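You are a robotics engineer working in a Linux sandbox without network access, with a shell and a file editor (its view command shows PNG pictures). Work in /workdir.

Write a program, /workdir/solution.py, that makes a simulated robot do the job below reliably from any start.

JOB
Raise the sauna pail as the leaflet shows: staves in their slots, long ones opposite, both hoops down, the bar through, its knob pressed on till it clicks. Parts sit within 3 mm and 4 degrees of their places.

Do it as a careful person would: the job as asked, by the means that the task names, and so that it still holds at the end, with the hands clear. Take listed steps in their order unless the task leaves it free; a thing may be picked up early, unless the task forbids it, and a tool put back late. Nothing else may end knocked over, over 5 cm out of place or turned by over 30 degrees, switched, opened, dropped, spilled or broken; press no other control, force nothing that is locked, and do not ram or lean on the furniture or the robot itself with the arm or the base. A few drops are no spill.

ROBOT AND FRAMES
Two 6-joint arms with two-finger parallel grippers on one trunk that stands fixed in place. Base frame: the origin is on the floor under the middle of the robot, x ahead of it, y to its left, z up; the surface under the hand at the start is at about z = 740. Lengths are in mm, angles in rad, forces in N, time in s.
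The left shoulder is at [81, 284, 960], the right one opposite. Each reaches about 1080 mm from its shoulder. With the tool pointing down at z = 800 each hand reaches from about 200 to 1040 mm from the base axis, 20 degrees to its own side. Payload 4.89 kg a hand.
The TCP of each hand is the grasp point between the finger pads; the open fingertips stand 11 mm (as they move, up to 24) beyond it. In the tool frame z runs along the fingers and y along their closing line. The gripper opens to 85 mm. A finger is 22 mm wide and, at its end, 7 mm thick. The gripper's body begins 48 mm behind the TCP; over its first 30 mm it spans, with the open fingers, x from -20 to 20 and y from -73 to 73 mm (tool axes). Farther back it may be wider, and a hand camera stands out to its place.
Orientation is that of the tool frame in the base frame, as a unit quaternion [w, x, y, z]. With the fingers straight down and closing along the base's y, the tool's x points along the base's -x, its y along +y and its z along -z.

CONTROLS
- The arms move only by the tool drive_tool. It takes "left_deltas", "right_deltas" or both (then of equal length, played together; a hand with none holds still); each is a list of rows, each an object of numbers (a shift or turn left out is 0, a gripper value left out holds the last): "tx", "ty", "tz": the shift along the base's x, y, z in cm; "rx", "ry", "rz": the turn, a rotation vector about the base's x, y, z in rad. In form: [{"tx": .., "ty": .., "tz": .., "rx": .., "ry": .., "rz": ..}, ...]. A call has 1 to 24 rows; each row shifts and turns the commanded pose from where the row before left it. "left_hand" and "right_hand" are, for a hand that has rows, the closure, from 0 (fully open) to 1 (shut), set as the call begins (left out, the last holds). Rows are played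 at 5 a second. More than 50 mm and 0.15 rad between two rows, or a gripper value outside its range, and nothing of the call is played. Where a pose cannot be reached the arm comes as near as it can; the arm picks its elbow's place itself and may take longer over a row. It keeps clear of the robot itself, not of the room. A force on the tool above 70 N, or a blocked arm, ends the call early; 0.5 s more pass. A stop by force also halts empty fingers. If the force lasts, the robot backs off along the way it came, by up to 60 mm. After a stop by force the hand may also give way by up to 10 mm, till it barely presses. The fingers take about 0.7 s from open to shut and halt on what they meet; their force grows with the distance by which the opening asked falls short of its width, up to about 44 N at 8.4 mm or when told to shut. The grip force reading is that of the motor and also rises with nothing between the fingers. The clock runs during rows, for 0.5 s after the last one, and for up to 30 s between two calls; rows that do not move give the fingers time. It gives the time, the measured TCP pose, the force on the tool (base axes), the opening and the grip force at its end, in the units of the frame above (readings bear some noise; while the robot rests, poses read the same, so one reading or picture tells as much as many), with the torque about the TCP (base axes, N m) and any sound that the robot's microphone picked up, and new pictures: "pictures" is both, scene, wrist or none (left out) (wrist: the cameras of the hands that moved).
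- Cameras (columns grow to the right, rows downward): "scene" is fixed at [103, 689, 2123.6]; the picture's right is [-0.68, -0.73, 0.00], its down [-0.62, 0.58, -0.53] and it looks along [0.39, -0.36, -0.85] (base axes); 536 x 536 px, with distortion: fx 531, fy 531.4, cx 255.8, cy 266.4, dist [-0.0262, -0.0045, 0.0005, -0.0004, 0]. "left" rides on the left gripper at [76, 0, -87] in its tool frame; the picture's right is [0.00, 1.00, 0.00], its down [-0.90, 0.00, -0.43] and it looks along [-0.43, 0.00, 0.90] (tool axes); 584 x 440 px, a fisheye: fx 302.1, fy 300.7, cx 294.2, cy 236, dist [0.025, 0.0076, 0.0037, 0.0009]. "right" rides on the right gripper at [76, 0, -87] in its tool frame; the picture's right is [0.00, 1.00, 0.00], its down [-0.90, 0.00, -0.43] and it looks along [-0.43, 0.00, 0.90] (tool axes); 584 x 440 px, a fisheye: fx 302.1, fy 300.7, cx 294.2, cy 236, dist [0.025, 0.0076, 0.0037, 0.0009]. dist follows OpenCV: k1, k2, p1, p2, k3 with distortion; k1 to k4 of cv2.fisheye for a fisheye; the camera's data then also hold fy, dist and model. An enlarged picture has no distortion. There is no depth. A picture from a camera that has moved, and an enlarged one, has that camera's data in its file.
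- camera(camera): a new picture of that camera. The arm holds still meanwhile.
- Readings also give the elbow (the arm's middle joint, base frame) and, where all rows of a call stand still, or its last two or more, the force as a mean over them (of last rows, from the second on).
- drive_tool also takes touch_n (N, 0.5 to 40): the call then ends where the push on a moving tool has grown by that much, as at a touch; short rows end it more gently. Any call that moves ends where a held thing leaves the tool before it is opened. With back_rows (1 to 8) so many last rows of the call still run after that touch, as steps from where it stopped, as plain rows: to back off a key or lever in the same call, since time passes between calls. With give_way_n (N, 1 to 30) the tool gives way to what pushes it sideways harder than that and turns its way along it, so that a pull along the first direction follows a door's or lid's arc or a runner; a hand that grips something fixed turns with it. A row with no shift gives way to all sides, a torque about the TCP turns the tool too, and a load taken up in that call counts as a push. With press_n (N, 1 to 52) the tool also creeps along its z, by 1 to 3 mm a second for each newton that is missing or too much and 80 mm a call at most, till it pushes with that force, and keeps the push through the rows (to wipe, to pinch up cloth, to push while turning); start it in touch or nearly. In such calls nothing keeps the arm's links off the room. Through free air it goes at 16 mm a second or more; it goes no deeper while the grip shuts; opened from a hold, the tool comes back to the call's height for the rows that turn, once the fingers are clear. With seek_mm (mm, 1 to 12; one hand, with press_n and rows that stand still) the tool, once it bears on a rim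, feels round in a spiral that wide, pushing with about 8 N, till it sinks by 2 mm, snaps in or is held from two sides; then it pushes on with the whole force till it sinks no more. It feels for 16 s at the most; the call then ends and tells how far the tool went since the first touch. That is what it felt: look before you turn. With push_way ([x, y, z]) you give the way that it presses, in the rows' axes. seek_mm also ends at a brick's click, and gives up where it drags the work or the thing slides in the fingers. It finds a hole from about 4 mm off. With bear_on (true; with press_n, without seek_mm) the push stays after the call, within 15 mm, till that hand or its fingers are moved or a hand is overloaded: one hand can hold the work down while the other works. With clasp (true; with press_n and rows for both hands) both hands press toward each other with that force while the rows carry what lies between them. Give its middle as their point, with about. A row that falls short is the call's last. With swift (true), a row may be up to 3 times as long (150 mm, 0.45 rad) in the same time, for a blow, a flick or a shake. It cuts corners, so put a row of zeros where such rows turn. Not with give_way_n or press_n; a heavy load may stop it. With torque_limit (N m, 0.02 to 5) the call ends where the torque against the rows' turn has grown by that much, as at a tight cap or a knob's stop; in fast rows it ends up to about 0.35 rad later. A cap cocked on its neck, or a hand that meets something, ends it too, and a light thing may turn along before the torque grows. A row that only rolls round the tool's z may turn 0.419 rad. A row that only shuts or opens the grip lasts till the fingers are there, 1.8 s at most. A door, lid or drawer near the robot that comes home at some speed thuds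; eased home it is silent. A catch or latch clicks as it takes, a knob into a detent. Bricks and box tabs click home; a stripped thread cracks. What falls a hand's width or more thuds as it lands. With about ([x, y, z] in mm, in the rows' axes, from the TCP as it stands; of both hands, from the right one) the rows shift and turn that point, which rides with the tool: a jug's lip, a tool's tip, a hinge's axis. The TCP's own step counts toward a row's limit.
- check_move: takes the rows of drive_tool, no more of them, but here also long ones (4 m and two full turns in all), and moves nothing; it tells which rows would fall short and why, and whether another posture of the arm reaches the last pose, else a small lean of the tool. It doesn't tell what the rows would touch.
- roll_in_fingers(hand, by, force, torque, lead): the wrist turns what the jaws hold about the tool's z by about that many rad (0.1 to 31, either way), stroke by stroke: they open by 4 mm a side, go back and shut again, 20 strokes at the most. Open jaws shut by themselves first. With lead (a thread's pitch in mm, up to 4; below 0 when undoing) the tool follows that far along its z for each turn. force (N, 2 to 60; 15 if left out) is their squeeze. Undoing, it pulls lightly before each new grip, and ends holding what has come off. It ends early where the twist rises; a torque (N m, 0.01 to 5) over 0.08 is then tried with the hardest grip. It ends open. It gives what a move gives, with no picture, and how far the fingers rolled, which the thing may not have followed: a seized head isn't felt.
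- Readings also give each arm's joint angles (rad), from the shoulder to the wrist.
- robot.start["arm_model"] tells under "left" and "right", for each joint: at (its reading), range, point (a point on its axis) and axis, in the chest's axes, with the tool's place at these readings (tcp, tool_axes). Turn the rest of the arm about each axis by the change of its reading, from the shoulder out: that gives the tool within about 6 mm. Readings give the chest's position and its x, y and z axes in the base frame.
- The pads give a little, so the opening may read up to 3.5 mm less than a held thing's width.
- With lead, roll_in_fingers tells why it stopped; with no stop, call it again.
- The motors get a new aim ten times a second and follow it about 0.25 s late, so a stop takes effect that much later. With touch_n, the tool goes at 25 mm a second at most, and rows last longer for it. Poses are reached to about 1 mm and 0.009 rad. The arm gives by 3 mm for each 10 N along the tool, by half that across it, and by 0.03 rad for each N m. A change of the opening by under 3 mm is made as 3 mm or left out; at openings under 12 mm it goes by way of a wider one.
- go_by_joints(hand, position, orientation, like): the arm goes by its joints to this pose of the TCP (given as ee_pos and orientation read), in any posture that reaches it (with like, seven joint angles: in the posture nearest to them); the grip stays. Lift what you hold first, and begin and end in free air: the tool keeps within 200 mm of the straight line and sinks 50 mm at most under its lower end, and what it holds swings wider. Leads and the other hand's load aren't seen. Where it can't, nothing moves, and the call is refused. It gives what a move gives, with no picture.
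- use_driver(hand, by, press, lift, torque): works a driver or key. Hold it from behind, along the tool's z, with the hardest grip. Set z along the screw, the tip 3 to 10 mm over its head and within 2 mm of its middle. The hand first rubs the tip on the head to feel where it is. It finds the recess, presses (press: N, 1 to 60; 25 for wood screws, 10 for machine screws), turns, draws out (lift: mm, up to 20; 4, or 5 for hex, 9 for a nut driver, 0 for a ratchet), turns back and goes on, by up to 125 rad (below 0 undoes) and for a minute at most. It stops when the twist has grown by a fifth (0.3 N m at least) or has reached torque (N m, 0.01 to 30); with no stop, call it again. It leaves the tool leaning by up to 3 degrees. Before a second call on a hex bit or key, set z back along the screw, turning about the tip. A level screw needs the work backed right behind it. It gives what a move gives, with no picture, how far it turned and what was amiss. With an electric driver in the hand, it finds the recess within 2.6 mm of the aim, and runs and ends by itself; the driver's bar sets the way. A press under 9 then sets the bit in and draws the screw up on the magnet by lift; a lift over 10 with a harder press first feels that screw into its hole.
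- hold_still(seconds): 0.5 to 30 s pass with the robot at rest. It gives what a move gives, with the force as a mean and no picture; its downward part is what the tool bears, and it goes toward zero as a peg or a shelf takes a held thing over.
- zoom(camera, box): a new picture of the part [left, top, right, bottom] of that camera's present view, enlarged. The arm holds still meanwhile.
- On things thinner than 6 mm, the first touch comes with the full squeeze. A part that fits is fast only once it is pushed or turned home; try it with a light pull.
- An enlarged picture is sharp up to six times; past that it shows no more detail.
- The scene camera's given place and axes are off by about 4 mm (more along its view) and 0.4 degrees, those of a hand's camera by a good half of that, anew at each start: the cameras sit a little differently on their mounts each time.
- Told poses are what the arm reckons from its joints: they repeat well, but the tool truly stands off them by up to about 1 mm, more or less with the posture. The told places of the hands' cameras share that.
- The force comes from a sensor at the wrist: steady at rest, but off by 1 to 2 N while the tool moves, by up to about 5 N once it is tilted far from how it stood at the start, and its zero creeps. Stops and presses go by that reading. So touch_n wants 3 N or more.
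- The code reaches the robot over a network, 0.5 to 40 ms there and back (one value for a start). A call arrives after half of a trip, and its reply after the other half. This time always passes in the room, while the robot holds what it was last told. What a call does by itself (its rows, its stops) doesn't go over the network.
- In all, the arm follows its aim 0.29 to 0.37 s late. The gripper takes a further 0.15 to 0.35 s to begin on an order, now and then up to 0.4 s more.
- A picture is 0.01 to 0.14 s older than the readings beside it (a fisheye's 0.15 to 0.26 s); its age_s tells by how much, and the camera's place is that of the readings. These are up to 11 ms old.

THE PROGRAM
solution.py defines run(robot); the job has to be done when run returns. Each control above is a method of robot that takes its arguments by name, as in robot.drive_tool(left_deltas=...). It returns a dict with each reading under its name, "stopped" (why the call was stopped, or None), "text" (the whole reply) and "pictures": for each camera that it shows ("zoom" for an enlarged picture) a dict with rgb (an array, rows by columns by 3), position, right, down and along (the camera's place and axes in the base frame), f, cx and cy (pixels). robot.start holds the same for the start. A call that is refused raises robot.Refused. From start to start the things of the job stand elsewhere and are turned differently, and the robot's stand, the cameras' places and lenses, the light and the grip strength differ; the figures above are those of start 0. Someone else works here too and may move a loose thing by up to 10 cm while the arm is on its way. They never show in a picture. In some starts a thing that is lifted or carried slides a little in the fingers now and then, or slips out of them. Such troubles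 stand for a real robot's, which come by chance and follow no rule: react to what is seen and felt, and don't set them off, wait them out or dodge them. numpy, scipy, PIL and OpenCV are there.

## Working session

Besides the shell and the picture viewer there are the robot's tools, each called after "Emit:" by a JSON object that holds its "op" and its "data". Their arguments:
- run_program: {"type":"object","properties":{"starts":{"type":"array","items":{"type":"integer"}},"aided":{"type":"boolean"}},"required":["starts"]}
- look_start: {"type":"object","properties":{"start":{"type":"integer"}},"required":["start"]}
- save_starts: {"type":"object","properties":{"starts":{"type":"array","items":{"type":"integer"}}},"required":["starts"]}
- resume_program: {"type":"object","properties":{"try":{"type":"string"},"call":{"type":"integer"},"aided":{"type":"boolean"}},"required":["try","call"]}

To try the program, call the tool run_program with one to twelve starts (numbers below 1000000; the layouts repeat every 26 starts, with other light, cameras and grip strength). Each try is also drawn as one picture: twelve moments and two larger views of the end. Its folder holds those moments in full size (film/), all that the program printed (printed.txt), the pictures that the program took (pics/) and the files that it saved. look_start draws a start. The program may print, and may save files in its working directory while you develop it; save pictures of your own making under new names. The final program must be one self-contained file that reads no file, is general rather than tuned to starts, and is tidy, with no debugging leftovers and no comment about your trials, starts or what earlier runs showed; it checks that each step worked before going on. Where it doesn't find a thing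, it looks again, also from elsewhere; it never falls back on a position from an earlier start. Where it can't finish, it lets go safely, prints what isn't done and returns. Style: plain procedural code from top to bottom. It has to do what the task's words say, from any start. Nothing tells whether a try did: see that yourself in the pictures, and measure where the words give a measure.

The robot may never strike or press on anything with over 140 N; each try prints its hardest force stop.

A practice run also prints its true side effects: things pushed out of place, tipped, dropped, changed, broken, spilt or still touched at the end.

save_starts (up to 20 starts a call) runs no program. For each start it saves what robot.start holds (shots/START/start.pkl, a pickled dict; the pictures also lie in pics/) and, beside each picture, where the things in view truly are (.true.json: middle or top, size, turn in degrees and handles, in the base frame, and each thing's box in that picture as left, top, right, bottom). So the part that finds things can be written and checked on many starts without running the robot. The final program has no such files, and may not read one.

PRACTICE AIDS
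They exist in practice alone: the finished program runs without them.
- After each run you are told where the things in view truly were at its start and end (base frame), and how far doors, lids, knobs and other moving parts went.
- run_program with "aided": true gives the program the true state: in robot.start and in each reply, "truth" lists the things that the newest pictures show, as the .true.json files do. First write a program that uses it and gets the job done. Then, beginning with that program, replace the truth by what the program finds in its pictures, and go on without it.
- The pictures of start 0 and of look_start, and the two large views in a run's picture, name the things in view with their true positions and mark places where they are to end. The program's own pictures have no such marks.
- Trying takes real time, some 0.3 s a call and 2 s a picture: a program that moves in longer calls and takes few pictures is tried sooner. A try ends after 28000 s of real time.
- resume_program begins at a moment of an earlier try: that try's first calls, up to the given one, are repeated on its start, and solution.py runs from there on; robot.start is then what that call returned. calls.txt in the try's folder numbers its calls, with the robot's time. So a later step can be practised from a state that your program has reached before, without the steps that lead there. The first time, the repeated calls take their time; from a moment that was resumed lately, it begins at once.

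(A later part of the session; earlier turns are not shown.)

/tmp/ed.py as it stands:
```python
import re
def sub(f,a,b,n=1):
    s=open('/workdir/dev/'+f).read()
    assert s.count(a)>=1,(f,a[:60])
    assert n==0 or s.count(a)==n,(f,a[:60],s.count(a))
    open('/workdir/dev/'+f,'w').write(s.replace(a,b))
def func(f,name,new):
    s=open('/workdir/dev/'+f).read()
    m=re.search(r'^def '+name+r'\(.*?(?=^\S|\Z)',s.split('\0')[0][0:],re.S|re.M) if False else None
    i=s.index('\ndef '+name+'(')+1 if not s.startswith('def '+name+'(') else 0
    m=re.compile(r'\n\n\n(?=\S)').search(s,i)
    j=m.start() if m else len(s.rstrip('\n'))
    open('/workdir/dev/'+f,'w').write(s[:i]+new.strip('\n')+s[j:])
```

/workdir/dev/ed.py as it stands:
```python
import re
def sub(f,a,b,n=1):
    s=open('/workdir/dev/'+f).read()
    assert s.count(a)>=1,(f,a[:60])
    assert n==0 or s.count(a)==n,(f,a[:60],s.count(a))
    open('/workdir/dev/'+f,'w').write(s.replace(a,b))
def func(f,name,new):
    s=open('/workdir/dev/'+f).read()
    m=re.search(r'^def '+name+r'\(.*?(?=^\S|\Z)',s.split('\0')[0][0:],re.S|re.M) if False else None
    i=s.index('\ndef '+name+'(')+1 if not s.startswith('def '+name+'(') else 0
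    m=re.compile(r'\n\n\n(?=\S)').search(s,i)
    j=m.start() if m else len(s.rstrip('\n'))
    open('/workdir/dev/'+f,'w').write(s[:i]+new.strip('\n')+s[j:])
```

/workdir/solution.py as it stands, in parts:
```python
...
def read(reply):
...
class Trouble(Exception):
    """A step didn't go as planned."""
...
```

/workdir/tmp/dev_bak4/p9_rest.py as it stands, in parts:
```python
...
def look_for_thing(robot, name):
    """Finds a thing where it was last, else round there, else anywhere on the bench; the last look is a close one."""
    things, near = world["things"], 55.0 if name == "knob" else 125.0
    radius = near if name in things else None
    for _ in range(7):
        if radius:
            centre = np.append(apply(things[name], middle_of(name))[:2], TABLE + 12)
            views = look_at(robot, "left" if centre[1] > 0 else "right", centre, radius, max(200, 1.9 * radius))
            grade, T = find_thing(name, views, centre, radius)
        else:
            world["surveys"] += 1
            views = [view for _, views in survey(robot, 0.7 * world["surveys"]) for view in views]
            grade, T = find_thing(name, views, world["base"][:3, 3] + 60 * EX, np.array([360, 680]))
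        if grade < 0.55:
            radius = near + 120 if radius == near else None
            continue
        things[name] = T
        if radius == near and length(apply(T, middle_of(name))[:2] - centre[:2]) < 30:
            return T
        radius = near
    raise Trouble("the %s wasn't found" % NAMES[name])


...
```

```bash
cd /workdir && ls dev && wc -l solution.py && diff -r tmp/dev_bak10 dev | head -300
```

```text
base.py
build.sh
e1.py
e10.py
e2.py
e3.py
e4.py
e5.py
e6.py
e7.py
e8.py
e9.json
e9.py
ed.py
ends.py
env.py
final.py
kin.py
lg.sh
load.py
mont.py
mv0.py
p0_head.py
p10_run.py
p1_kin.py
p2_move.py
p3_cam.py
p4_fit.py
p5_find.py
p6_things.py
p7_plan.py
p8_stave.py
p9_rest.py
p_dev.py
picks.py
resume_head.py
seats.py
st.py
sv.py
t_base.py
t_find.py
t_hand.py
t_pick.py
t_survey.py
t_things.py
vis.py
2952 solution.py
Only in dev: base.py
Only in dev: build.sh
Only in dev: e1.py
Only in dev: e10.py
Only in dev: e2.py
Only in dev: e3.py
Only in dev: e4.py
Only in dev: e5.py
Only in dev: e6.py
Only in dev: e7.py
Only in dev: e8.py
Only in dev: e9.json
Only in dev: e9.py
Only in dev: ed.py
Only in dev: ends.py
Only in dev: env.py
Only in dev: final.py
Only in dev: kin.py
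Only in dev: lg.sh
Only in dev: load.py
Only in dev: mont.py
Only in dev: mv0.py
diff -r tmp/dev_bak10/p0_head.py dev/p0_head.py
29c29
< LOWER_RADIUS, UPPER_RADIUS, HOLE_HEIGHT, HOLE_RADIUS = 91.0, 88.0, 153.5, 7.5
---
> LOWER_RADIUS, UPPER_RADIUS, HOLE_HEIGHT, HOLE_RADIUS = 91.0, 88.0, 153.5, 8.2
39c39
< BAR_RADIUS, BAR_LENGTH, HEAD_RADIUS, HEAD_LENGTH = 6.0, 188.0, 12.0, 18.0
---
> BAR_RADIUS, BAR_LENGTH, HEAD_RADIUS, HEAD_LENGTH = 6.75, 189.0, 13.0, 18.0
40a41,42
> # In their places, the head and the knob stand this far from the pail's axis.
> HALF_SPAN = 89.0
diff -r tmp/dev_bak10/p7_plan.py dev/p7_plan.py
16c16
<         return [box(T, (-6, -6, 0), (6, 6, BAR_LENGTH)), box(T, (-12, -12, -HEAD_LENGTH), (12, 12, 0))]
---
>         return [box(T, (-6.5, -6.5, 0), (6.5, 6.5, BAR_LENGTH)), box(T, (-13, -13, -HEAD_LENGTH), (13, 13, 0))]
diff -r tmp/dev_bak10/p9_rest.py dev/p9_rest.py
2c2
< BAR_HOME = pose_of([0, UPPER_RADIUS, HOLE_HEIGHT], axes_from(-EY, EX))
---
> BAR_HOME = pose_of([0, HALF_SPAN, HOLE_HEIGHT], axes_from(-EY, EX))
12c12
<     return [base @ BAR_HOME @ shift(z=BAR_LENGTH + 110), base @ BAR_HOME @ shift(z=2 * UPPER_RADIUS)]
---
>     return [base @ BAR_HOME @ shift(z=BAR_LENGTH + 110), base @ BAR_HOME @ shift(z=2 * HALF_SPAN)]
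280a281,291
> def spot_tip(views, guess):
>     """Grade and pose, in the pail's frame, of the held bar, which may have tipped in the fingers."""
>     body, fits = np.stack(grid([-2.5, 2.5], [-2.5, 2.5], BAR_LENGTH - np.arange(4, 65, 3)), -1), []
>     for sag in 0.022 * np.arange(-5, 11):
>         T, grade = fit_model(TIP, guess @ turned(sag * guess[0, :3]), views, (4, 2.5, 1.5, 1.0), -0.7,
>                              (1.5, 1.5, 2, 0.03, 0.03, 0.001), EARS)
>         dark = min(dark_wood(sample(view["rgb"], project(view, apply(T, body)))).mean() for view in views)
>         fits.append((grade * (0.5 + 0.5 * dark), T))
>     return max(fits, key=lambda fit: fit[0])
> 
> 
288,291c299,300
<     guess, spread = invert(base) @ held_pose("left"), (1.5, 1.5, 2, 0.03, 0.03, 0.001)
<     fits = [fit_model(TIP, guess @ turned(sag * guess[0, :3]), views, (4, 2.5, 1.5, 1.0), -0.7, spread, EARS)
<             for sag in 0.025 * np.arange(-3, 6)]
<     bar, grade = max(fits, key=lambda fit: fit[1])
---
>     guess = invert(base) @ held_pose("left")  #DEV
>     grade, bar = spot_tip(views, invert(base) @ held_pose("left"))
317a327,331
> def held_tip():
>     """Where the held bar's tip is in the pail's frame."""
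>     return apply(invert(world["bases"]["left"]) @ held_pose("left"), BAR_LENGTH * EZ)
> 
> 
320c334
<     way = apply(invert(world["bases"]["left"]) @ held_pose("left"), BAR_LENGTH * EZ)[1] - tip_y
---
>     way = held_tip()[1] - tip_y
339c353
<         push_bar(robot, max(HOLES[k, 1] - 24, UPPER_RADIUS - BAR_LENGTH))
---
>         push_bar(robot, max(HOLES[k, 1] - 24, HALF_SPAN - BAR_LENGTH))
361c375,378
<     """One move towards having the bar through both long staves, with its head at the left one."""
---
>     """One move towards having the bar through both long staves, with its head at the left one.
> 
>     After every second trouble a held bar is drawn out and looked at as a whole.
>     """
362a380,383
>     if arms["left"]["engaged"] and world["troubles"] % 2 == 0:
>         push_bar(robot, HALF_SPAN + 35)
>         if held_tip()[1] > HALF_SPAN + 25:
>             arms["left"]["engaged"], world["at pail"] = False, None
379,381c400,401
<         tip_y = apply(invert(world["bases"]["left"]) @ held_pose("left"), BAR_LENGTH * EZ)[1]
<         if k == 1 or tip_y > HOLES[0, 1] - 12:
<             for y in np.arange(tip_y - 45, HOLES[k, 1] + 30, -45):
---
>         if k == 1 or held_tip()[1] > HOLES[0, 1] - 12:
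>             for y in np.arange(held_tip()[1] - 45, HOLES[k, 1] + 30, -45):
399c419
<     fits = [fit_model(MODELS["knob"], bar @ shift(z=2 * UPPER_RADIUS + out), views, (3, 1.8, 1.0), -0.7,
---
>     fits = [fit_model(MODELS["knob"], bar @ shift(z=2 * HALF_SPAN + out), views, (3, 1.8, 1.0), -0.7,
403c423
<     return bar, (invert(bar) @ knob)[2, 3] - 2 * UPPER_RADIUS if grade > 0.5 else None
---
>     return bar, (invert(bar) @ knob)[2, 3] - 2 * HALF_SPAN if grade > 0.5 else None
420c440
<     tip = apply(world["bar"], BAR_LENGTH * EZ) * [1, 0, 1] + (UPPER_RADIUS - BAR_LENGTH) * EY
---
>     tip = apply(world["bar"], BAR_LENGTH * EZ) * [1, 0, 1] + (HALF_SPAN - BAR_LENGTH) * EY
448c468
<         if clicked() or force > 55 or beyond > 3 + 0.15 * force:
---
>         if clicked() or force > 55 or beyond > 4.5 + 0.15 * force:
467c487
<         if out < 4 and clicked() or out < 2.5 and world["presses"] > 1:
---
>         if out < 2.2 and clicked() or out < 0.6 and world["presses"] > 1:
481c501
<         stand_fingers(robot, "left", UPPER_RADIUS + HEAD_LENGTH + 0.5, 16 + max(0, world["bar"][1, 3] - UPPER_RADIUS))
---
>         stand_fingers(robot, "left", HALF_SPAN + HEAD_LENGTH, 16 + max(0, world["bar"][1, 3] - HALF_SPAN))
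486c506
<             squeeze(robot, stand_fingers(robot, "right", -UPPER_RADIUS - KNOB_LENGTH, 14))
---
>             squeeze(robot, stand_fingers(robot, "right", -HALF_SPAN - KNOB_LENGTH, 13))
525c545
<     if max(leans) < 2.4 and abs(bar[1, 3] - UPPER_RADIUS) < 2.2:
---
>     if max(leans) < 2.4 and abs(bar[1, 3] - HALF_SPAN) < 1.8:
Only in dev: resume_head.py
Only in dev: seats.py
Only in dev: st.py
Only in dev: sv.py
Only in dev: t_base.py
Only in dev: t_find.py
Only in dev: t_hand.py
Only in dev: t_pick.py
Only in dev: t_survey.py
Only in dev: t_things.py
Only in dev: vis.py
```

```bash
cd /workdir && cat dev/p9_rest.py | sed -n 1,330p
```

```text
# ---------------------------------------------------------------- fetching hoops, bar and knob
BAR_HOME = pose_of([0, HALF_SPAN, HOLE_HEIGHT], axes_from(-EY, EX))


def thing_way(name, hand):
    """Poses of a thing at the pail: where it starts on its way in, and how far the hand takes it."""
    base = world["bases"][hand]
    if name in HOOP_SIZES:
        return [base @ shift(z=TOP["long"] + 25), base @ shift(z=TOP["short"] + 13 - HOOP_SIZES[name][2])]
    if name == "bar":
        return [base @ BAR_HOME @ shift(z=-BAR_LENGTH - 20), base @ BAR_HOME]
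    return [base @ BAR_HOME @ shift(z=BAR_LENGTH + 110), base @ BAR_HOME @ shift(z=2 * HALF_SPAN)]


def thing_grasps(name):
    """Tool poses, in a thing's frame and short of their roll round its axis, with their costs and the width."""
    if name in HOOP_SIZES:
        inner, outer, height = HOOP_SIZES[name]
        return tool_on([(inner + outer) / 2, 0, height], -EZ, np.array([EX, -EX]), 4.5, 11), np.zeros(2), 4.5
    width, way = (2 * HEAD_RADIUS, 1) if name == "bar" else (2 * KNOB_RADIUS, -1)
    pitch, side = grid(np.radians([0, 15, 30, 45, 60] + [75, 90] * (name == "knob")), [1, -1])
    along = np.cos(pitch)[:, None] * EX + np.sin(pitch)[:, None] * way * EZ
    depth = 7 - 4 * pitch
    back = 1.5 + 11 * np.cos(pitch) + depth * np.sin(pitch)
    T = tool_on(-way * back[:, None] * EZ, along, side[:, None] * EY, width, depth)
    cost = ((pitch - (0.26 if name == "bar" else 0.8)) / 0.4) ** 2 + 2 * (way * T[:, 2, 0] > 0)
    if name == "knob":
        T, cost = np.concatenate([T, turned(np.pi * EX, middle_of(name)) @ T[2:]]), np.append(cost, cost[2:])
    return T, cost, width


def rolled(grasps):
    """The grasps in all their rolls round the z axis; the roll is the first index."""
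    return np.array([turned(k * np.pi / 16 * EZ) @ grasps for k in range(32)])


def fitting_grasp(name, hand, grasp, width):
    """Cost and roll of a grasp with which the hand can best take the thing on its way at the pail."""
    grasps, boxes = rolled(grasp), scene_boxes(name)
    start, end = (S @ grasps for S in thing_way(name, hand))
    good = reaches(hand, end, start, spare=0.5) & (hand in FITTERS[name]) & (SIDE[hand] * end[:, 1, 2] < 0.2)
    good[good] = hand_gap(end[good], width + 14, boxes) > -1
    good[good] = links_gap(hand, end[good], boxes) > 10
    cost = 0.3 * strain(hand, end) + 2 * (1 + end[:, 2, 2])
    cost = np.where(good, cost + (6 - hand_gap(end, width + 40, boxes, 6.0)) / 8, np.inf)
    return cost.min(), grasps[cost.argmin()]


def plan_thing(name, S, detour=np.inf):
    """The best way to take a thing at the pose S; detour is the cost of a grasp with which it can't be fitted."""
    grasps, costs, width = thing_grasps(name)
    best, T = {"cost": np.inf}, (S @ rolled(grasps)).reshape(-1, 4, 4)
    for hand in HANDS:
        cost = np.tile(costs + [min(detour, fitting_grasp(name, hand, grasp, width)[0]) for grasp in grasps], 32)
        cost = np.where(T[:, 2, 2] < -0.45, cost + 30 * T[:, 2, 1] ** 2 + jitter(len(T)), np.inf)
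        for spare in (22, 11):
            total, _, k = best_grasp(T, cost + 3 * (spare < 15), width + spare, width, {hand: 0},
                                     scene_boxes(name), thing_boxes(name, S), 0.5)
            if total < best["cost"]:
                best = {"cost": total, "hand": hand, "tool": T[k], "opening": width + spare, "width": width}
                best["info"] = (T[k][:3, 2], T[k][:3, 0])  #DEV
    return best


def look_round(robot, name, centre, radius):
    """Looks for a thing within the radius round centre, and enters it where it is found."""
    views = look_at(robot, "left" if centre[1] > 0 else "right", centre, radius, max(200, 1.9 * radius))
    last = [world["things"].pop(name)] if name in world["things"] else []
    fits = [find_thing(name, views, last + level_guesses(name, views, centre, radius))]
    if fits[0][0] < 0.6 and name != "knob":
        fits.append(find_thing(name, views, fallen_guesses(name, views, centre, radius)))
    grade, T = max(fits, key=lambda fit: fit[0])
    if grade > 0.52:
        world["things"][name] = T


def look_for_thing(robot, name):
    """Finds a thing where it was last, else round there, else anywhere on the bench; the last look is a close one."""
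    things, radius = world["things"], 55.0 if name == "knob" else 125.0
    for _ in range(7):
        if name in things:
            centre = apply(things[name], middle_of(name))
            look_round(robot, name, centre, radius)
            if name in things and length(apply(things[name], middle_of(name)) - centre) < 30:
                world["doubts"] = []
                return things[name]
            world["doubts"].append(centre)
        elif world["doubts"]:
            look_round(robot, name, np.append(world["doubts"].pop()[:2], TABLE + 40), radius + 120)
        else:
            take_stock(robot, 2 + world["surveys"] % 2)
            world["doubts"].append(world["base"][:3, 3])
    raise Trouble("the %s wasn't found" % NAMES[name])


def bring(robot, name):
    """Takes a thing to the pail and looks how it sits in the hand. Gives the hand and its pose in the thing's frame.

    A thing that can't be fitted as it was taken is laid down where it can be taken anew.
    """
    for _ in range(4):
        if holder() is None:
            S = look_for_thing(robot, name)
            pick_up(robot, name, S, plan_thing(name, S, np.inf if name in HOOP_SIZES else 15))
            del world["things"][name]
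        hand = holder()
        held, other = arms[hand]["held"], OTHER[hand]
        cost, grasp = fitting_grasp(name, hand, invert(held["grip"]), held["width"])
        if not np.isfinite(cost):
            places = [world["taken at"]] if name in HOOP_SIZES else list(itertools.islice(parking_poses(hand), 40))
            good = (T for T in places if plan_thing(name, T @ held["grip"])["cost"] < 10)
            park(robot, hand, next(itertools.chain(good, places), None))
            continue
        hold(hand, name, invert(grasp), held["width"])
        way = thing_way(name, hand)
        facing = EY if name == "knob" else EX
        watching = watching_pose(other, apply(way[0], middle_of(name)), facing, [S @ grasp for S in way])
        trace("bring", name, hand, round(cost, 1), (way[1] @ grasp)[:3, 3], (way[1] @ grasp)[:3, 2], inverse(hand, way[1] @ grasp)[0])  #DEV
        move(robot, {hand: way[0] @ grasp, other: watching}, {other: OPEN}, still=2)
        locate_held(robot, hand, hand)
        if (arms[hand]["held"]["grip"][:3, 2] @ grasp[2, :3]) > 0.9:
            return hand, invert(arms[hand]["held"]["grip"])
    raise Trouble("the %s couldn't be taken the right way" % NAMES[name])


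def let_go(robot, hand):
    width = arms[hand]["held"]["width"]
    forget_load(hand)
    set_width(robot, hand, width + 14)


def set_down(robot, hand):
    """Lowers what the hand holds till it rests on something, and lets go of it."""
    if not arms[hand]["engaged"]:
        T = next(parking_poses(hand), None) if arms[hand]["held"]["kind"] in STAVES else world["taken at"]
        if T is not None and travel(robot, {hand: shift(z=70) @ T}):
            go(robot, hand, shift(z=15) @ T)
        reach_down(robot, hand, shift(z=TABLE - arms[hand]["aim"][2, 3]) @ arms[hand]["aim"])
    let_go(robot, hand)
    back_off(robot, hand)


# ---------------------------------------------------------------- the hoops
def lower_hoop(robot, name):
    """Lowers a hoop round the staves as far as the fingers can go, and lets it slide from there."""
    hand, grasp = bring(robot, name)
    high, _ = thing_way(name, hand)
    tips = apply(grasp, fingertip(arms[hand]["width"]) * EZ)[2]
    go(robot, hand, high @ grasp)
    trimmed = np.eye(4)
    for height in (TOP["long"] + 5, TOP["long"] - 20, TOP["short"] + 10, TOP["short"] + 2 - tips):
        T = world["bases"][hand] @ shift(z=height) @ grasp
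        left = reach_down(robot, hand, trimmed @ T, 4.0)
        trace("   down", height, left, (invert(world["bases"][hand]) @ held_pose(hand))[:3, 3], arms[hand]["force"], arms[hand]["moment"], world["calls"])  #DEV
        if left > 3:
            break
        if height > TOP["short"]:
            trimmed = trim(robot, hand, T, invert(grasp)[:3, 3], trimmed)
    require_hold(hand)
    if height - 3 + left > TOP["long"] - 15:
        go(robot, hand, high @ grasp, step=10.0)
        raise Trouble("the %s didn't pass the long staves" % NAMES[name])
    let_go(robot, hand)
    go(robot, hand, shift(z=90) @ arms[hand]["aim"])


def spot_hoop(name, views):
    """Grade and pose, in the pail's frame, of the hoop as it hangs round the staves."""
    _, outer, height = HOOP_SIZES[name]
    z, tilt, way = grid(np.arange(HOOP_SEATS[name], TOP["long"], 3), 0.044 * np.arange(8), np.arange(20) * np.pi / 10)
    poses, ring, fits = pose_of(z[:, None] * EZ, rotation(tilt[:, None] * heading(way))), circle(outer)[::3], []
    fronts = [ring[(unit(camera_pose(view)[:3, 3] - ring) * unit(ring)).sum(1) > 0.3] for view in views]

    def band(feature, T, level):
        return np.mean([sample(feature(view["rgb"]), project(view, apply(T, front + level * EZ))).mean(-1)
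                        for view, front in zip(views, fronts)], 0)

    darkness = sum(weight * band(lambda rgb: np.log(rgb[..., 1] + np.float32(15)), poses, level)
                   for level, weight in ((0.2 * height, -1), (0.8 * height, -1), (-4, 1), (height + 7, 1)))
    starts = [poses[k[darkness[k].argmax()]] for k in np.array_split(np.arange(len(z)), 10)]
    for start in [shift(z=HOOP_SEATS[name])] + starts:
        T, grade = fit_model(MODELS[name], start, views, (5, 4, 2.5, 1.5, 1.0), 0,
                             (3, 3, 3, 0.05, 0.05, 0.001), [(WALL, np.eye(4))])
        fits.append((grade * (0.55 + 0.5 * band(dark_wood, T, height / 2)), T))
    trace("hoop", name, "views", views[0].get("n"), [(round(float(g), 2), round(float(T[2, 3]))) for g, T in fits], max(fits, key=lambda f: f[0])[1][:3, 2:].T.ravel())  #DEV
    return max(fits, key=lambda fit: fit[0])


def press_hoop(robot, name, T):
    """Presses with shut fingers on the high side of a hoop that has stuck at the pose T in the pail's frame."""
    inner, _, height = HOOP_SIZES[name]
    angle, tilt = grid(np.arange(32) * np.pi / 16, np.radians([10, 18, 28]))
    out = heading(angle)
    corners = apply(T, (inner + 0.4) * out + height * EZ)
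    along = -np.cos(tilt)[:, None] * EZ - np.sin(tilt)[:, None] * out
    tools = tool_on(corners, along, np.cross(out, EZ), 0, 0) @ shift(x=11)
    stroke = np.minimum(corners[:, 2] - height - HOOP_SEATS[name], 25) + 5
    best, boxes = (np.inf, None, None), scene_boxes(name)
    for hand in HANDS:
        way = [world["bases"][hand] @ pose_of(far * out + np.reshape(up, (-1, 1)) * EZ) @ tools
               for far, up in ((30, 90), (15, 12), (0, 8), (0, -stroke))]
        good = reaches(hand, *way)
        for poses in way:
            good[good] = hand_gap(poses[good], 0, boxes) > -1
        cost = 4 * tilt - corners[:, 2] + 0.5 * strain(hand, way[2])
        cost = np.where(good, cost + 2 * np.cos(angle - world["pressed at"]), np.inf)
        if cost.min() < best[0]:
            best, k = (cost.min(), hand, [poses[cost.argmin()] for poses in way]), cost.argmin()
    _, hand, way = best
    if hand is None:
        raise Trouble("the %s can't be reached where it sticks" % NAMES[name])
    world["pressed at"] = angle[k]
    move(robot, {hand: way[0]}, {hand: 0})
    go(robot, hand, way[1])
    reach_down(robot, hand, way[2])
    trimmed = trim(robot, hand, way[2], fingertip(0) * EZ)
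    reach_down(robot, hand, trimmed @ way[3], 18.0)
    trace("   pressed", hand, np.degrees([angle[k], tilt[k]]), "stroke", stroke[k], arms[hand]["force"])  #DEV
    go(robot, hand, way[1], way[0], step=15.0)


def view_hoops(robot):
    points = np.vstack([around(z * EZ, 108) for z in (-8, TOP["long"])])
    eyes = [(hand, (x, y * SIDE[hand], 150)) for x, y in ((-220, 130), (60, 250)) for hand in HANDS]
    return view_pail(robot, points, eyes)


def hoop_is_down(name, T):
    return T[2, 3] < HOOP_SEATS[name] + 2 and length(T[:2, 2]) < 0.06


def fit_hoop(robot, name):
    """One move towards having the hoop down on its seat."""
    if holder() or world["at pail"] != name:
        world["at pail"] = name
        lower_hoop(robot, name)
    grade, T = spot_hoop(name, view_hoops(robot))
    if grade < 0.45 or length(apply(T, middle_of(name))[:2]) > 9:
        world["at pail"] = None
    elif hoop_is_down(name, T):
        world["things"][name] = world["base"] @ T
        world["fitted"].append(name)
    else:
        press_hoop(robot, name, T)


# ---------------------------------------------------------------- the bar
HOLE = np.array([-1.5, 0, HOLE_HEIGHT])
HOLES = np.array([apply(slot_frame(slot), HOLE) for slot in LONG_SLOTS])
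EARS = [(STAVES["long"], slot_frame(slot)) for slot in LONG_SLOTS]


def spot_hole(views, k, bar):
    """The middle of the left or the right long stave's hole, in the pail's frame."""
    fits = [fit_model(EAR, EARS[k][1] @ turned(lean * EY), views, (3, 1.8, 1.0), 0, (0.3, 0.3, 0.7, 0.01, 0.02, 0.015),
                      [(MODELS["bar"], bar)]) for lean in 0.022 * np.arange(-3, 5)]
    T, grade = max(fits, key=lambda fit: fit[1])
    trace("   ear", k, round(grade, 2), apply(T, HOLE) - HOLES[k])  #DEV
    if grade < 0.4:
        raise Trouble("a long stave wasn't seen clearly")
    return apply(T, HOLE)


def view_bar(robot):
    """Views of the bar's place, by the left hand alone while the right one holds something."""
    points = np.stack(grid([-25, 25], [-120, 135], [HOLE_HEIGHT - 35, TOP["long"] + 8]), -1)
    hand = "left" if arms["right"]["held"] else "right"
    eyes = [(hand, (-30, 90 * SIDE[hand], 240)), ("left", (-220, 70, 70)), (hand, (-220, -70, 70))]
    return view_pail(robot, points, eyes)


def spot_bar(views, guesses):
    """Grade and pose, in the pail's frame, of the bar as it lies in the holes."""
    spread = (6, 6, 6, 0.05, 0.05, 0.001)
    fits = [fit_model(MODELS["bar"], T, views, (6, 3, 1.8, 1.0), -0.7, spread, EARS) for T in guesses]
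    bar, grade = max(fits, key=lambda fit: fit[1])
    trace("   bar views", views[0].get("n"), round(grade, 2), "head", bar[:3, 3], "tip", apply(bar, BAR_LENGTH * EZ))  #DEV
    return grade, bar


def spot_tip(views, guess):
    """Grade and pose, in the pail's frame, of the held bar, which may have tipped in the fingers."""
    body, fits = np.stack(grid([-2.5, 2.5], [-2.5, 2.5], BAR_LENGTH - np.arange(4, 65, 3)), -1), []
    for sag in 0.022 * np.arange(-5, 11):
        T, grade = fit_model(TIP, guess @ turned(sag * guess[0, :3]), views, (4, 2.5, 1.5, 1.0), -0.7,
                             (1.5, 1.5, 2, 0.03, 0.03, 0.001), EARS)
        dark = min(dark_wood(sample(view["rgb"], project(view, apply(T, body)))).mean() for view in views)
        fits.append((grade * (0.5 + 0.5 * dark), T))
    return max(fits, key=lambda fit: fit[0])


def sight_tip(robot, k):
    """Looks closely at a hole and the held bar's tip. Gives the hole in the pail's frame and from the tip."""
    base, eyes = world["bases"]["left"], [("right", (-210, -17, 60)), ("right", (-25, -17, 215))]
    world["from above"] = not world["from above"]
    points = HOLES[k] + np.stack(grid([-25, 25], [-40, 75], [-28, 33]), -1)
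    views = view_pail(robot, points, eyes[::-1] if world["from above"] else eyes)
    require_hold("left")
    guess = invert(base) @ held_pose("left")  #DEV
    grade, bar = spot_tip(views, invert(base) @ held_pose("left"))
    trace("   tip views", views[0]["n"], round(grade, 2), apply(bar, BAR_LENGTH * EZ) - HOLES[k], "moved in hand", (apply(bar, [[0, 0, 0], [0, 0, BAR_LENGTH]]) - apply(guess, [[0, 0, 0], [0, 0, BAR_LENGTH]])).ravel())  #DEV
    if grade < 0.45:
        raise Trouble("the bar wasn't seen clearly")
    hold("left", "bar", invert(arms["left"]["pose"]) @ base @ bar, arms["left"]["held"]["width"])
    hole = spot_hole(views, k, bar)
    return hole, hole - apply(bar, BAR_LENGTH * EZ)


def guide_bar(robot, holes, tip_y):
    """Brings the held bar, by the readings, in line with the holes and its tip to this y of the pail's frame."""
    base, way = world["bases"]["left"], unit(holes[1] - holes[0])
    head = holes[0] + way * ((tip_y - holes[0, 1]) / way[1] - BAR_LENGTH)
    for gain in (1.0, 0.7, 0.6, 0.5):
        bar = invert(base) @ held_pose("left")
        change = invert(bar) @ pose_of(head, axes_from(way, bar[:3, 1]))
        ends = np.array([[0, 0, 0], [0, 0, BAR_LENGTH]])
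        misses = apply(change, ends) - ends
        trace("      guide", tip_y, misses.ravel(), arms["left"]["force"])  #DEV
        if length(misses[:, :2]).max() < 0.8 and abs(misses[0, 2]) < 2:
            return
        change = pose_of(gain * change[:3, 3], rotation(gain * turn_between(np.eye(4), change)))
        if reach_down(robot, "left", base @ bar @ change @ invert(base @ bar) @ arms["left"]["aim"], 6.0) > 4:
            raise Trouble("the bar met something")
        require_hold("left")


def held_tip():
    """Where the held bar's tip is in the pail's frame."""
    return apply(invert(world["bases"]["left"]) @ held_pose("left"), BAR_LENGTH * EZ)
```

```bash
cd /workdir && cat dev/p9_rest.py | sed -n 330,600p; cat dev/p10_run.py
```

```text
def push_bar(robot, tip_y):
    """Moves the held bar along its length till its tip is at this y of the pail's frame."""
    way = held_tip()[1] - tip_y
    reach_down(robot, "left", pose_of(way * held_pose("left")[:3, 2]) @ arms["left"]["aim"], 4.0)
    trace("      push", round(way, 1), arms["left"]["force"])  #DEV
    require_hold("left")


def pass_hole(robot, k, holes):
    """Gets the bar's tip through the first or the second hole, whose place in holes is brought up to date."""
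    before = HOLES[k, 1] + 14
    for aside in 1.8 * np.array([(0, 0, 0), (0, 0, 0), (0, 0, 1), (0, 0, -1), (1, 0, 0), (-1, 0, 0)]):
        guide_bar(robot, holes, before)
        for _ in range(3):
            holes[k], off = sight_tip(robot, k)
            if k == 1:
                bar = invert(world["bases"]["left"]) @ held_pose("left")
                holes[0] = apply(bar, apply(invert(bar), HOLES[0]) * EZ)
            guide_bar(robot, holes + np.outer(np.arange(2) >= k, aside), before)
            if length(off[::2]) < 3:
                break
        push_bar(robot, max(HOLES[k, 1] - 24, HALF_SPAN - BAR_LENGTH))
        _, off = sight_tip(robot, k)
        if off[1] > 0 and length(off[::2]) < 4:
            return
        push_bar(robot, before)
    raise Trouble("the bar didn't find its hole")


def bar_is_through(robot):
    """Looks whether the bar lies through both holes, and enters it where it lies in the first."""
    views = view_bar(robot)
    grade, bar = spot_bar(views, [turned(sag * EX, HOLES[0]) @ BAR_HOME @ shift(z=-out)
                                  for sag in (0, 0.12, 0.24, -0.2) for out in range(0, 130, 10)])
    if grade < 0.5 or length(apply(invert(bar), HOLES[0])[:2]) > 6:
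        world["things"].pop("bar", None)
        return False
    world["bar"], world["things"]["bar"] = bar, world["bases"]["left"] @ bar
    off = spot_hole(views, 1, bar) - apply(bar, BAR_LENGTH * EZ)
    return off[1] > 0 and length(off[::2]) < 4.5


def thread_bar(robot, name):
    """One move towards having the bar through both long staves, with its head at the left one.

    After every second trouble a held bar is drawn out and looked at as a whole.
    """
    holes = HOLES.copy()
    if arms["left"]["engaged"] and world["troubles"] % 2 == 0:
        push_bar(robot, HALF_SPAN + 35)
        if held_tip()[1] > HALF_SPAN + 25:
            arms["left"]["engaged"], world["at pail"] = False, None
    if world["at pail"] != name:
        _, grasp = bring(robot, name)
        go(robot, "left", thing_way(name, "left")[0] @ grasp)
        world["at pail"] = name
    elif not arms["left"]["held"]:
        if bar_is_through(robot):
            world["fitted"].append(name)
            return
        if name not in world["things"]:
            world["at pail"] = None
            raise Trouble("the bar isn't in the pail")
        take(robot, name, world["things"][name], plan_thing(name, world["things"][name]))
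        require_hold("left")
    world["things"].pop(name, None)
    arms["left"]["engaged"] = True
    for k in (0, 1):
        if k == 1 or held_tip()[1] > HOLES[0, 1] - 12:
            for y in np.arange(held_tip()[1] - 45, HOLES[k, 1] + 30, -45):
                guide_bar(robot, holes, y)
            pass_hole(robot, k, holes)
    world["things"][name] = held_pose("left")
    let_go(robot, "left")
    back_off(robot, "left")


# ---------------------------------------------------------------- the knob
def clicked():
    return "snap" in world["heard"] or "click" in world["heard"]


def spot_knob(views):
    """The bar's pose in the pail's frame, and how far the knob is from home; None if it isn't on the bar."""
    grade, bar = spot_bar(views, [BAR_HOME @ shift(z=z) for z in (-12, -6, 0, 6)])
    if grade < 0.4:
        raise Trouble("the bar wasn't seen in its place")
    fits = [fit_model(MODELS["knob"], bar @ shift(z=2 * HALF_SPAN + out), views, (3, 1.8, 1.0), -0.7,
                      (1, 1, 3, 0.03, 0.03, 0.001), EARS) for out in (0, 4, 8)]
    knob, grade = max(fits, key=lambda fit: fit[1])
    trace("   knob", round(grade, 2), (invert(bar) @ knob)[:3, 3])  #DEV
    return bar, (invert(bar) @ knob)[2, 3] - 2 * HALF_SPAN if grade > 0.5 else None


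def stand_fingers(robot, hand, y, clear):
    """Stands the shut fingers on the bar's axis, coming from the hand's own side up to this y of the pail's frame."""
    side = SIDE[hand]
    T = world["bases"][hand] @ tool_on(np.array([0, y + 11 * side, HOLE_HEIGHT - 1.5]), -EZ, side * EX, 0, 7)[0]
    move(robot, {hand: shift(y=side * (clear + 12), z=55) @ T}, {hand: 0})
    go(robot, hand, shift(y=side * (clear + 12)) @ T, shift(y=side * clear) @ T)
    trimmed = trim(robot, hand, shift(y=side * clear) @ T, fingertip(0) * EZ, way=0 * EY)
    reach_down(robot, hand, trimmed @ T, 4.0)
    trace("   fingers", hand, arms[hand]["pose"][:3, 3] - T[:3, 3], arms[hand]["force"])  #DEV
    return T


def start_knob(robot, grasp):
    """Slides the held knob onto the bar's tip as far as it goes lightly, and lets go of it."""
    tip = apply(world["bar"], BAR_LENGTH * EZ) * [1, 0, 1] + (HALF_SPAN - BAR_LENGTH) * EY
    tip = world["bases"]["right"] @ pose_of(tip, BAR_HOME[:3, :3])
    move(robot, {"right": tip @ shift(z=35) @ grasp})
    for aside in 2.0 * np.array([(0, 0), (1, 0), (-1, 0), (0, 1), (0, -1)]):
        reach_down(robot, "right", tip @ shift(*aside, 5) @ grasp, 3.0)
        trimmed = trim(robot, "right", tip @ shift(*aside, 5) @ grasp, invert(grasp)[:3, 3], way=EY)
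        reach_down(robot, "right", trimmed @ tip @ shift(*aside, -11) @ grasp, 3.5)
        require_hold("right")
        at = (invert(tip) @ held_pose("right"))[:3, 3]
        trace("   started", aside, at, arms["right"]["force"], arms["left"]["force"])  #DEV
        if at[2] < -5.5 or clicked():
            world["at pail"] = "knob"
            world["things"]["knob"] = held_pose("right")
            let_go(robot, "right")
            back_off(robot, "right")
            return
    reach_down(robot, "right", tip @ shift(z=35) @ grasp, 3.0)
    raise Trouble("the knob didn't find the bar's tip")


def squeeze(robot, home):
    """Presses with the right hand, up to a little beyond its pose home, while the left holds its place against it."""
    rest, aims = ({hand: arms[hand][key] for hand in HANDS} for key in ("pose", "aim"))
    for _ in range(40):
        off = {hand: (arms[hand]["pose"] - rest[hand])[:3, 3] for hand in HANDS}
        force = max(arms["left"]["force"][1], -arms["right"]["force"][1])
        beyond = (arms["right"]["pose"] - home)[1, 3] - off["left"][1]
        trace("   press", round(beyond, 1), off["right"], arms["right"]["force"], "left", off["left"], arms["left"]["force"])  #DEV
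        if clicked() or force > 55 or beyond > 4.5 + 0.15 * force:
            break
        steps = {"left": -off["left"] * [0.5, 0.9, 0.5], "right": -off["right"] * [0.5, 0, 0.5] + 1.6 * EY}
        if drive(robot, {hand: [pose_of(steps[hand]) @ arms[hand]["aim"]] for hand in HANDS})["stopped"]:
            break
    aims["right"] = shift(y=-3) @ aims["right"]
    ways = {hand: [pose_of(t * (aims[hand] - arms[hand]["aim"])[:3, 3]) @ arms[hand]["aim"]
                   for t in np.linspace(0.2, 1, 5)] for hand in HANDS}
    drive(robot, ways)


def press_knob(robot, name):
    """One move towards having the knob home: the left hand backs the bar's head while the right presses."""
    if world["at pail"] == name:
        world["bar"], out = spot_knob(view_bar(robot))
        if out is None:
            world["at pail"] = None
            world["things"].pop(name, None)
            raise Trouble("the knob isn't on the bar")
        if out < 2.2 and clicked() or out < 0.6 and world["presses"] > 1:
            world["fitted"].append(name)
            return
    else:
        _, grasp = bring(robot, name)
        snapshot()  #DEV
        if not bar_is_through(robot):
            world["things"][name] = world["taken at"] @ arms["right"]["held"]["grip"]
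            set_down(robot, "right")
            world["fitted"].remove("bar")
            world["at pail"] = "bar"
            raise Trouble("the bar has left its holes")
    world["heard"] = ""
    try:
        stand_fingers(robot, "left", HALF_SPAN + HEAD_LENGTH, 16 + max(0, world["bar"][1, 3] - HALF_SPAN))
        arms["left"]["engaged"] = True
        if arms["right"]["held"]:
            start_knob(robot, grasp)
        if not clicked():
            squeeze(robot, stand_fingers(robot, "right", -HALF_SPAN - KNOB_LENGTH, 13))
            world["presses"] += 1
    finally:
        arms["left"]["engaged"] = False
        ways = {hand: [shift(y=SIDE[hand] * y, z=z) @ arms[hand]["aim"]
                       for y, z in ((8, 0), (20, 0), (20, 30), (20, 60))] for hand in HANDS}
        drive(robot, ways)


# ---------------------------------------------------------------- truing up
def set_upright(robot, k):
    """Takes the left or the right long stave by its top, which sets it upright between the pads."""
    hand = HANDS[k]
    options = world["bases"][hand] @ EARS[k][1] @ tool_on([HOLE[0], 0, TOP["long"]], -EZ, np.array([EX, -EX]), 11, 10.5)
    costs = np.where(reaches(hand, options), joint_cost(inverse(hand, options), posture(hand)), np.inf)
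    T = options[costs.argmin()]
    move(robot, {hand: shift(z=55) @ T}, {hand: 38})
    go(robot, hand, shift(z=18) @ T)
    trimmed = trim(robot, hand, shift(z=18) @ T, fingertip(11) * EZ, way=0 * EZ)
    if reach_down(robot, hand, trimmed @ T, 4.0) < 4:
        set_width(robot, hand, 0)
        trace("   upright", k, arms[hand]["width"], arms[hand]["force"], (arms[hand]["pose"] - T)[:3, 3])  #DEV
        set_width(robot, hand, 30)
    go(robot, hand, shift(z=60) @ arms[hand]["aim"], step=15.0)


def true_up(robot, name):
    """Looks whether hoops, long staves, bar and knob sit in their places, and sets right what doesn't."""
    views = view_hoops(robot)
    for hoop in HOOP_SIZES:
        grade, T = spot_hoop(hoop, views)
        if grade > 0.45 and not hoop_is_down(hoop, T):
            press_hoop(robot, hoop, T)
            return
    views = view_bar(robot)
    bar, out = spot_knob(views)
    if out is None:
        raise Trouble("the knob wasn't seen in its place")
    leans = [length((spot_hole(views, k, bar) - HOLES[k])[:2]) for k in (0, 1)]
    if max(leans) < 2.4 and abs(bar[1, 3] - HALF_SPAN) < 1.8:
        world["fitted"].append(name)
        return
    for k in np.argsort(leans)[::-1]:
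        if leans[k] > min(1.5, max(leans) - 0.1):
            set_upright(robot, k)


# ---------------------------------------------------------------- the job
STEPS = {"wide": fit_hoop, "narrow": fit_hoop, "bar": thread_bar, "knob": press_knob, "pail": true_up}


def finish_pail(robot):
    """Makes the moves of the first step that isn't done, and recovers from trouble, till all are done."""
    troubles = {name: 0 for name in STEPS}
    for _ in range(80):
        name = next((name for name in STEPS if name not in world["fitted"]), None)
        if name is None:
            return
        trace("===", name, "calls", world["calls"])  #DEV
        snapshot()  #DEV
        world["troubles"] = troubles[name]
        try:
            if world["base in doubt"] and not any(arms[hand]["engaged"] for hand in HANDS):
                look_at_base(robot)
            STEPS[name](robot, name)
        except Trouble as trouble:
            trace("TROUBLE", trouble)  #DEV
            world["troubles"] = troubles[name] = troubles[name] + 1
            if troubles[name] > 8:
                raise
            recover(robot)
        if name in world["fitted"]:
            world.update({"bumps": [], "doubts": [], "base in doubt": name == "narrow"})
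    raise Trouble("the %s didn't come to sit in its place" % NAMES[name])


def withdraw(robot):
    """Empties the hands and takes them clear of the work."""
    if holder() and has_stave_by_end(holder()):
        with contextlib.suppress(Trouble, robot.Refused):
            hand_over(robot, holder(), None)
    for hand in HANDS:
        if holds(hand):
            set_down(robot, hand)
        forget_load(hand)
    if "base" in world:
        travel(robot, {hand: rest_pose(hand) for hand in HANDS}, {hand: OPEN for hand in HANDS})


def run(robot):
    try:
        get_ready(robot)
        raise_staves(robot)
        finish_pail(robot)
        print("The pail is raised.")
    except (Trouble, robot.Refused) as trouble:
        missing = ["%d staves" % (SLOTS - len(world["placed"]))] * (len(world["placed"]) < SLOTS)
        missing += [NAMES[name] for name in STEPS if name not in world["fitted"]]
        print("Stopped, as %s. Not done: %s." % (trouble, ", ".join(missing)))
    withdraw(robot)
    trace("END", world["calls"])  #DEV
```

```bash
cd /workdir && python3 - <<'E'
import sys
sys.path.insert(0,'dev')
from ed import *
sub('p9_rest.py','''    if grade < 0.45:
        raise Trouble("the bar wasn't seen clearly")''','''    if grade < 0.55:
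        raise Trouble("the bar wasn't seen clearly")''')
E
grep -n "grade < 0.55" dev/p9_rest.py; cat dev/build.sh; dev/build.sh; python3 -c "import ast;ast.parse(open('solution.py').read())"; wc -l solution.py
```

```text
302:    if grade < 0.55:
#!/bin/bash
# build.sh [extra part]  -> development solution.py
cd /workdir/dev
cat p0_head.py p_dev.py p1_kin.py p2_move.py p3_cam.py p4_fit.py p5_find.py p6_things.py p7_plan.py p8_stave.py p9_rest.py p10_run.py $1 > ../solution.py
python3 -m py_compile ../solution.py
3037 solution.py
```

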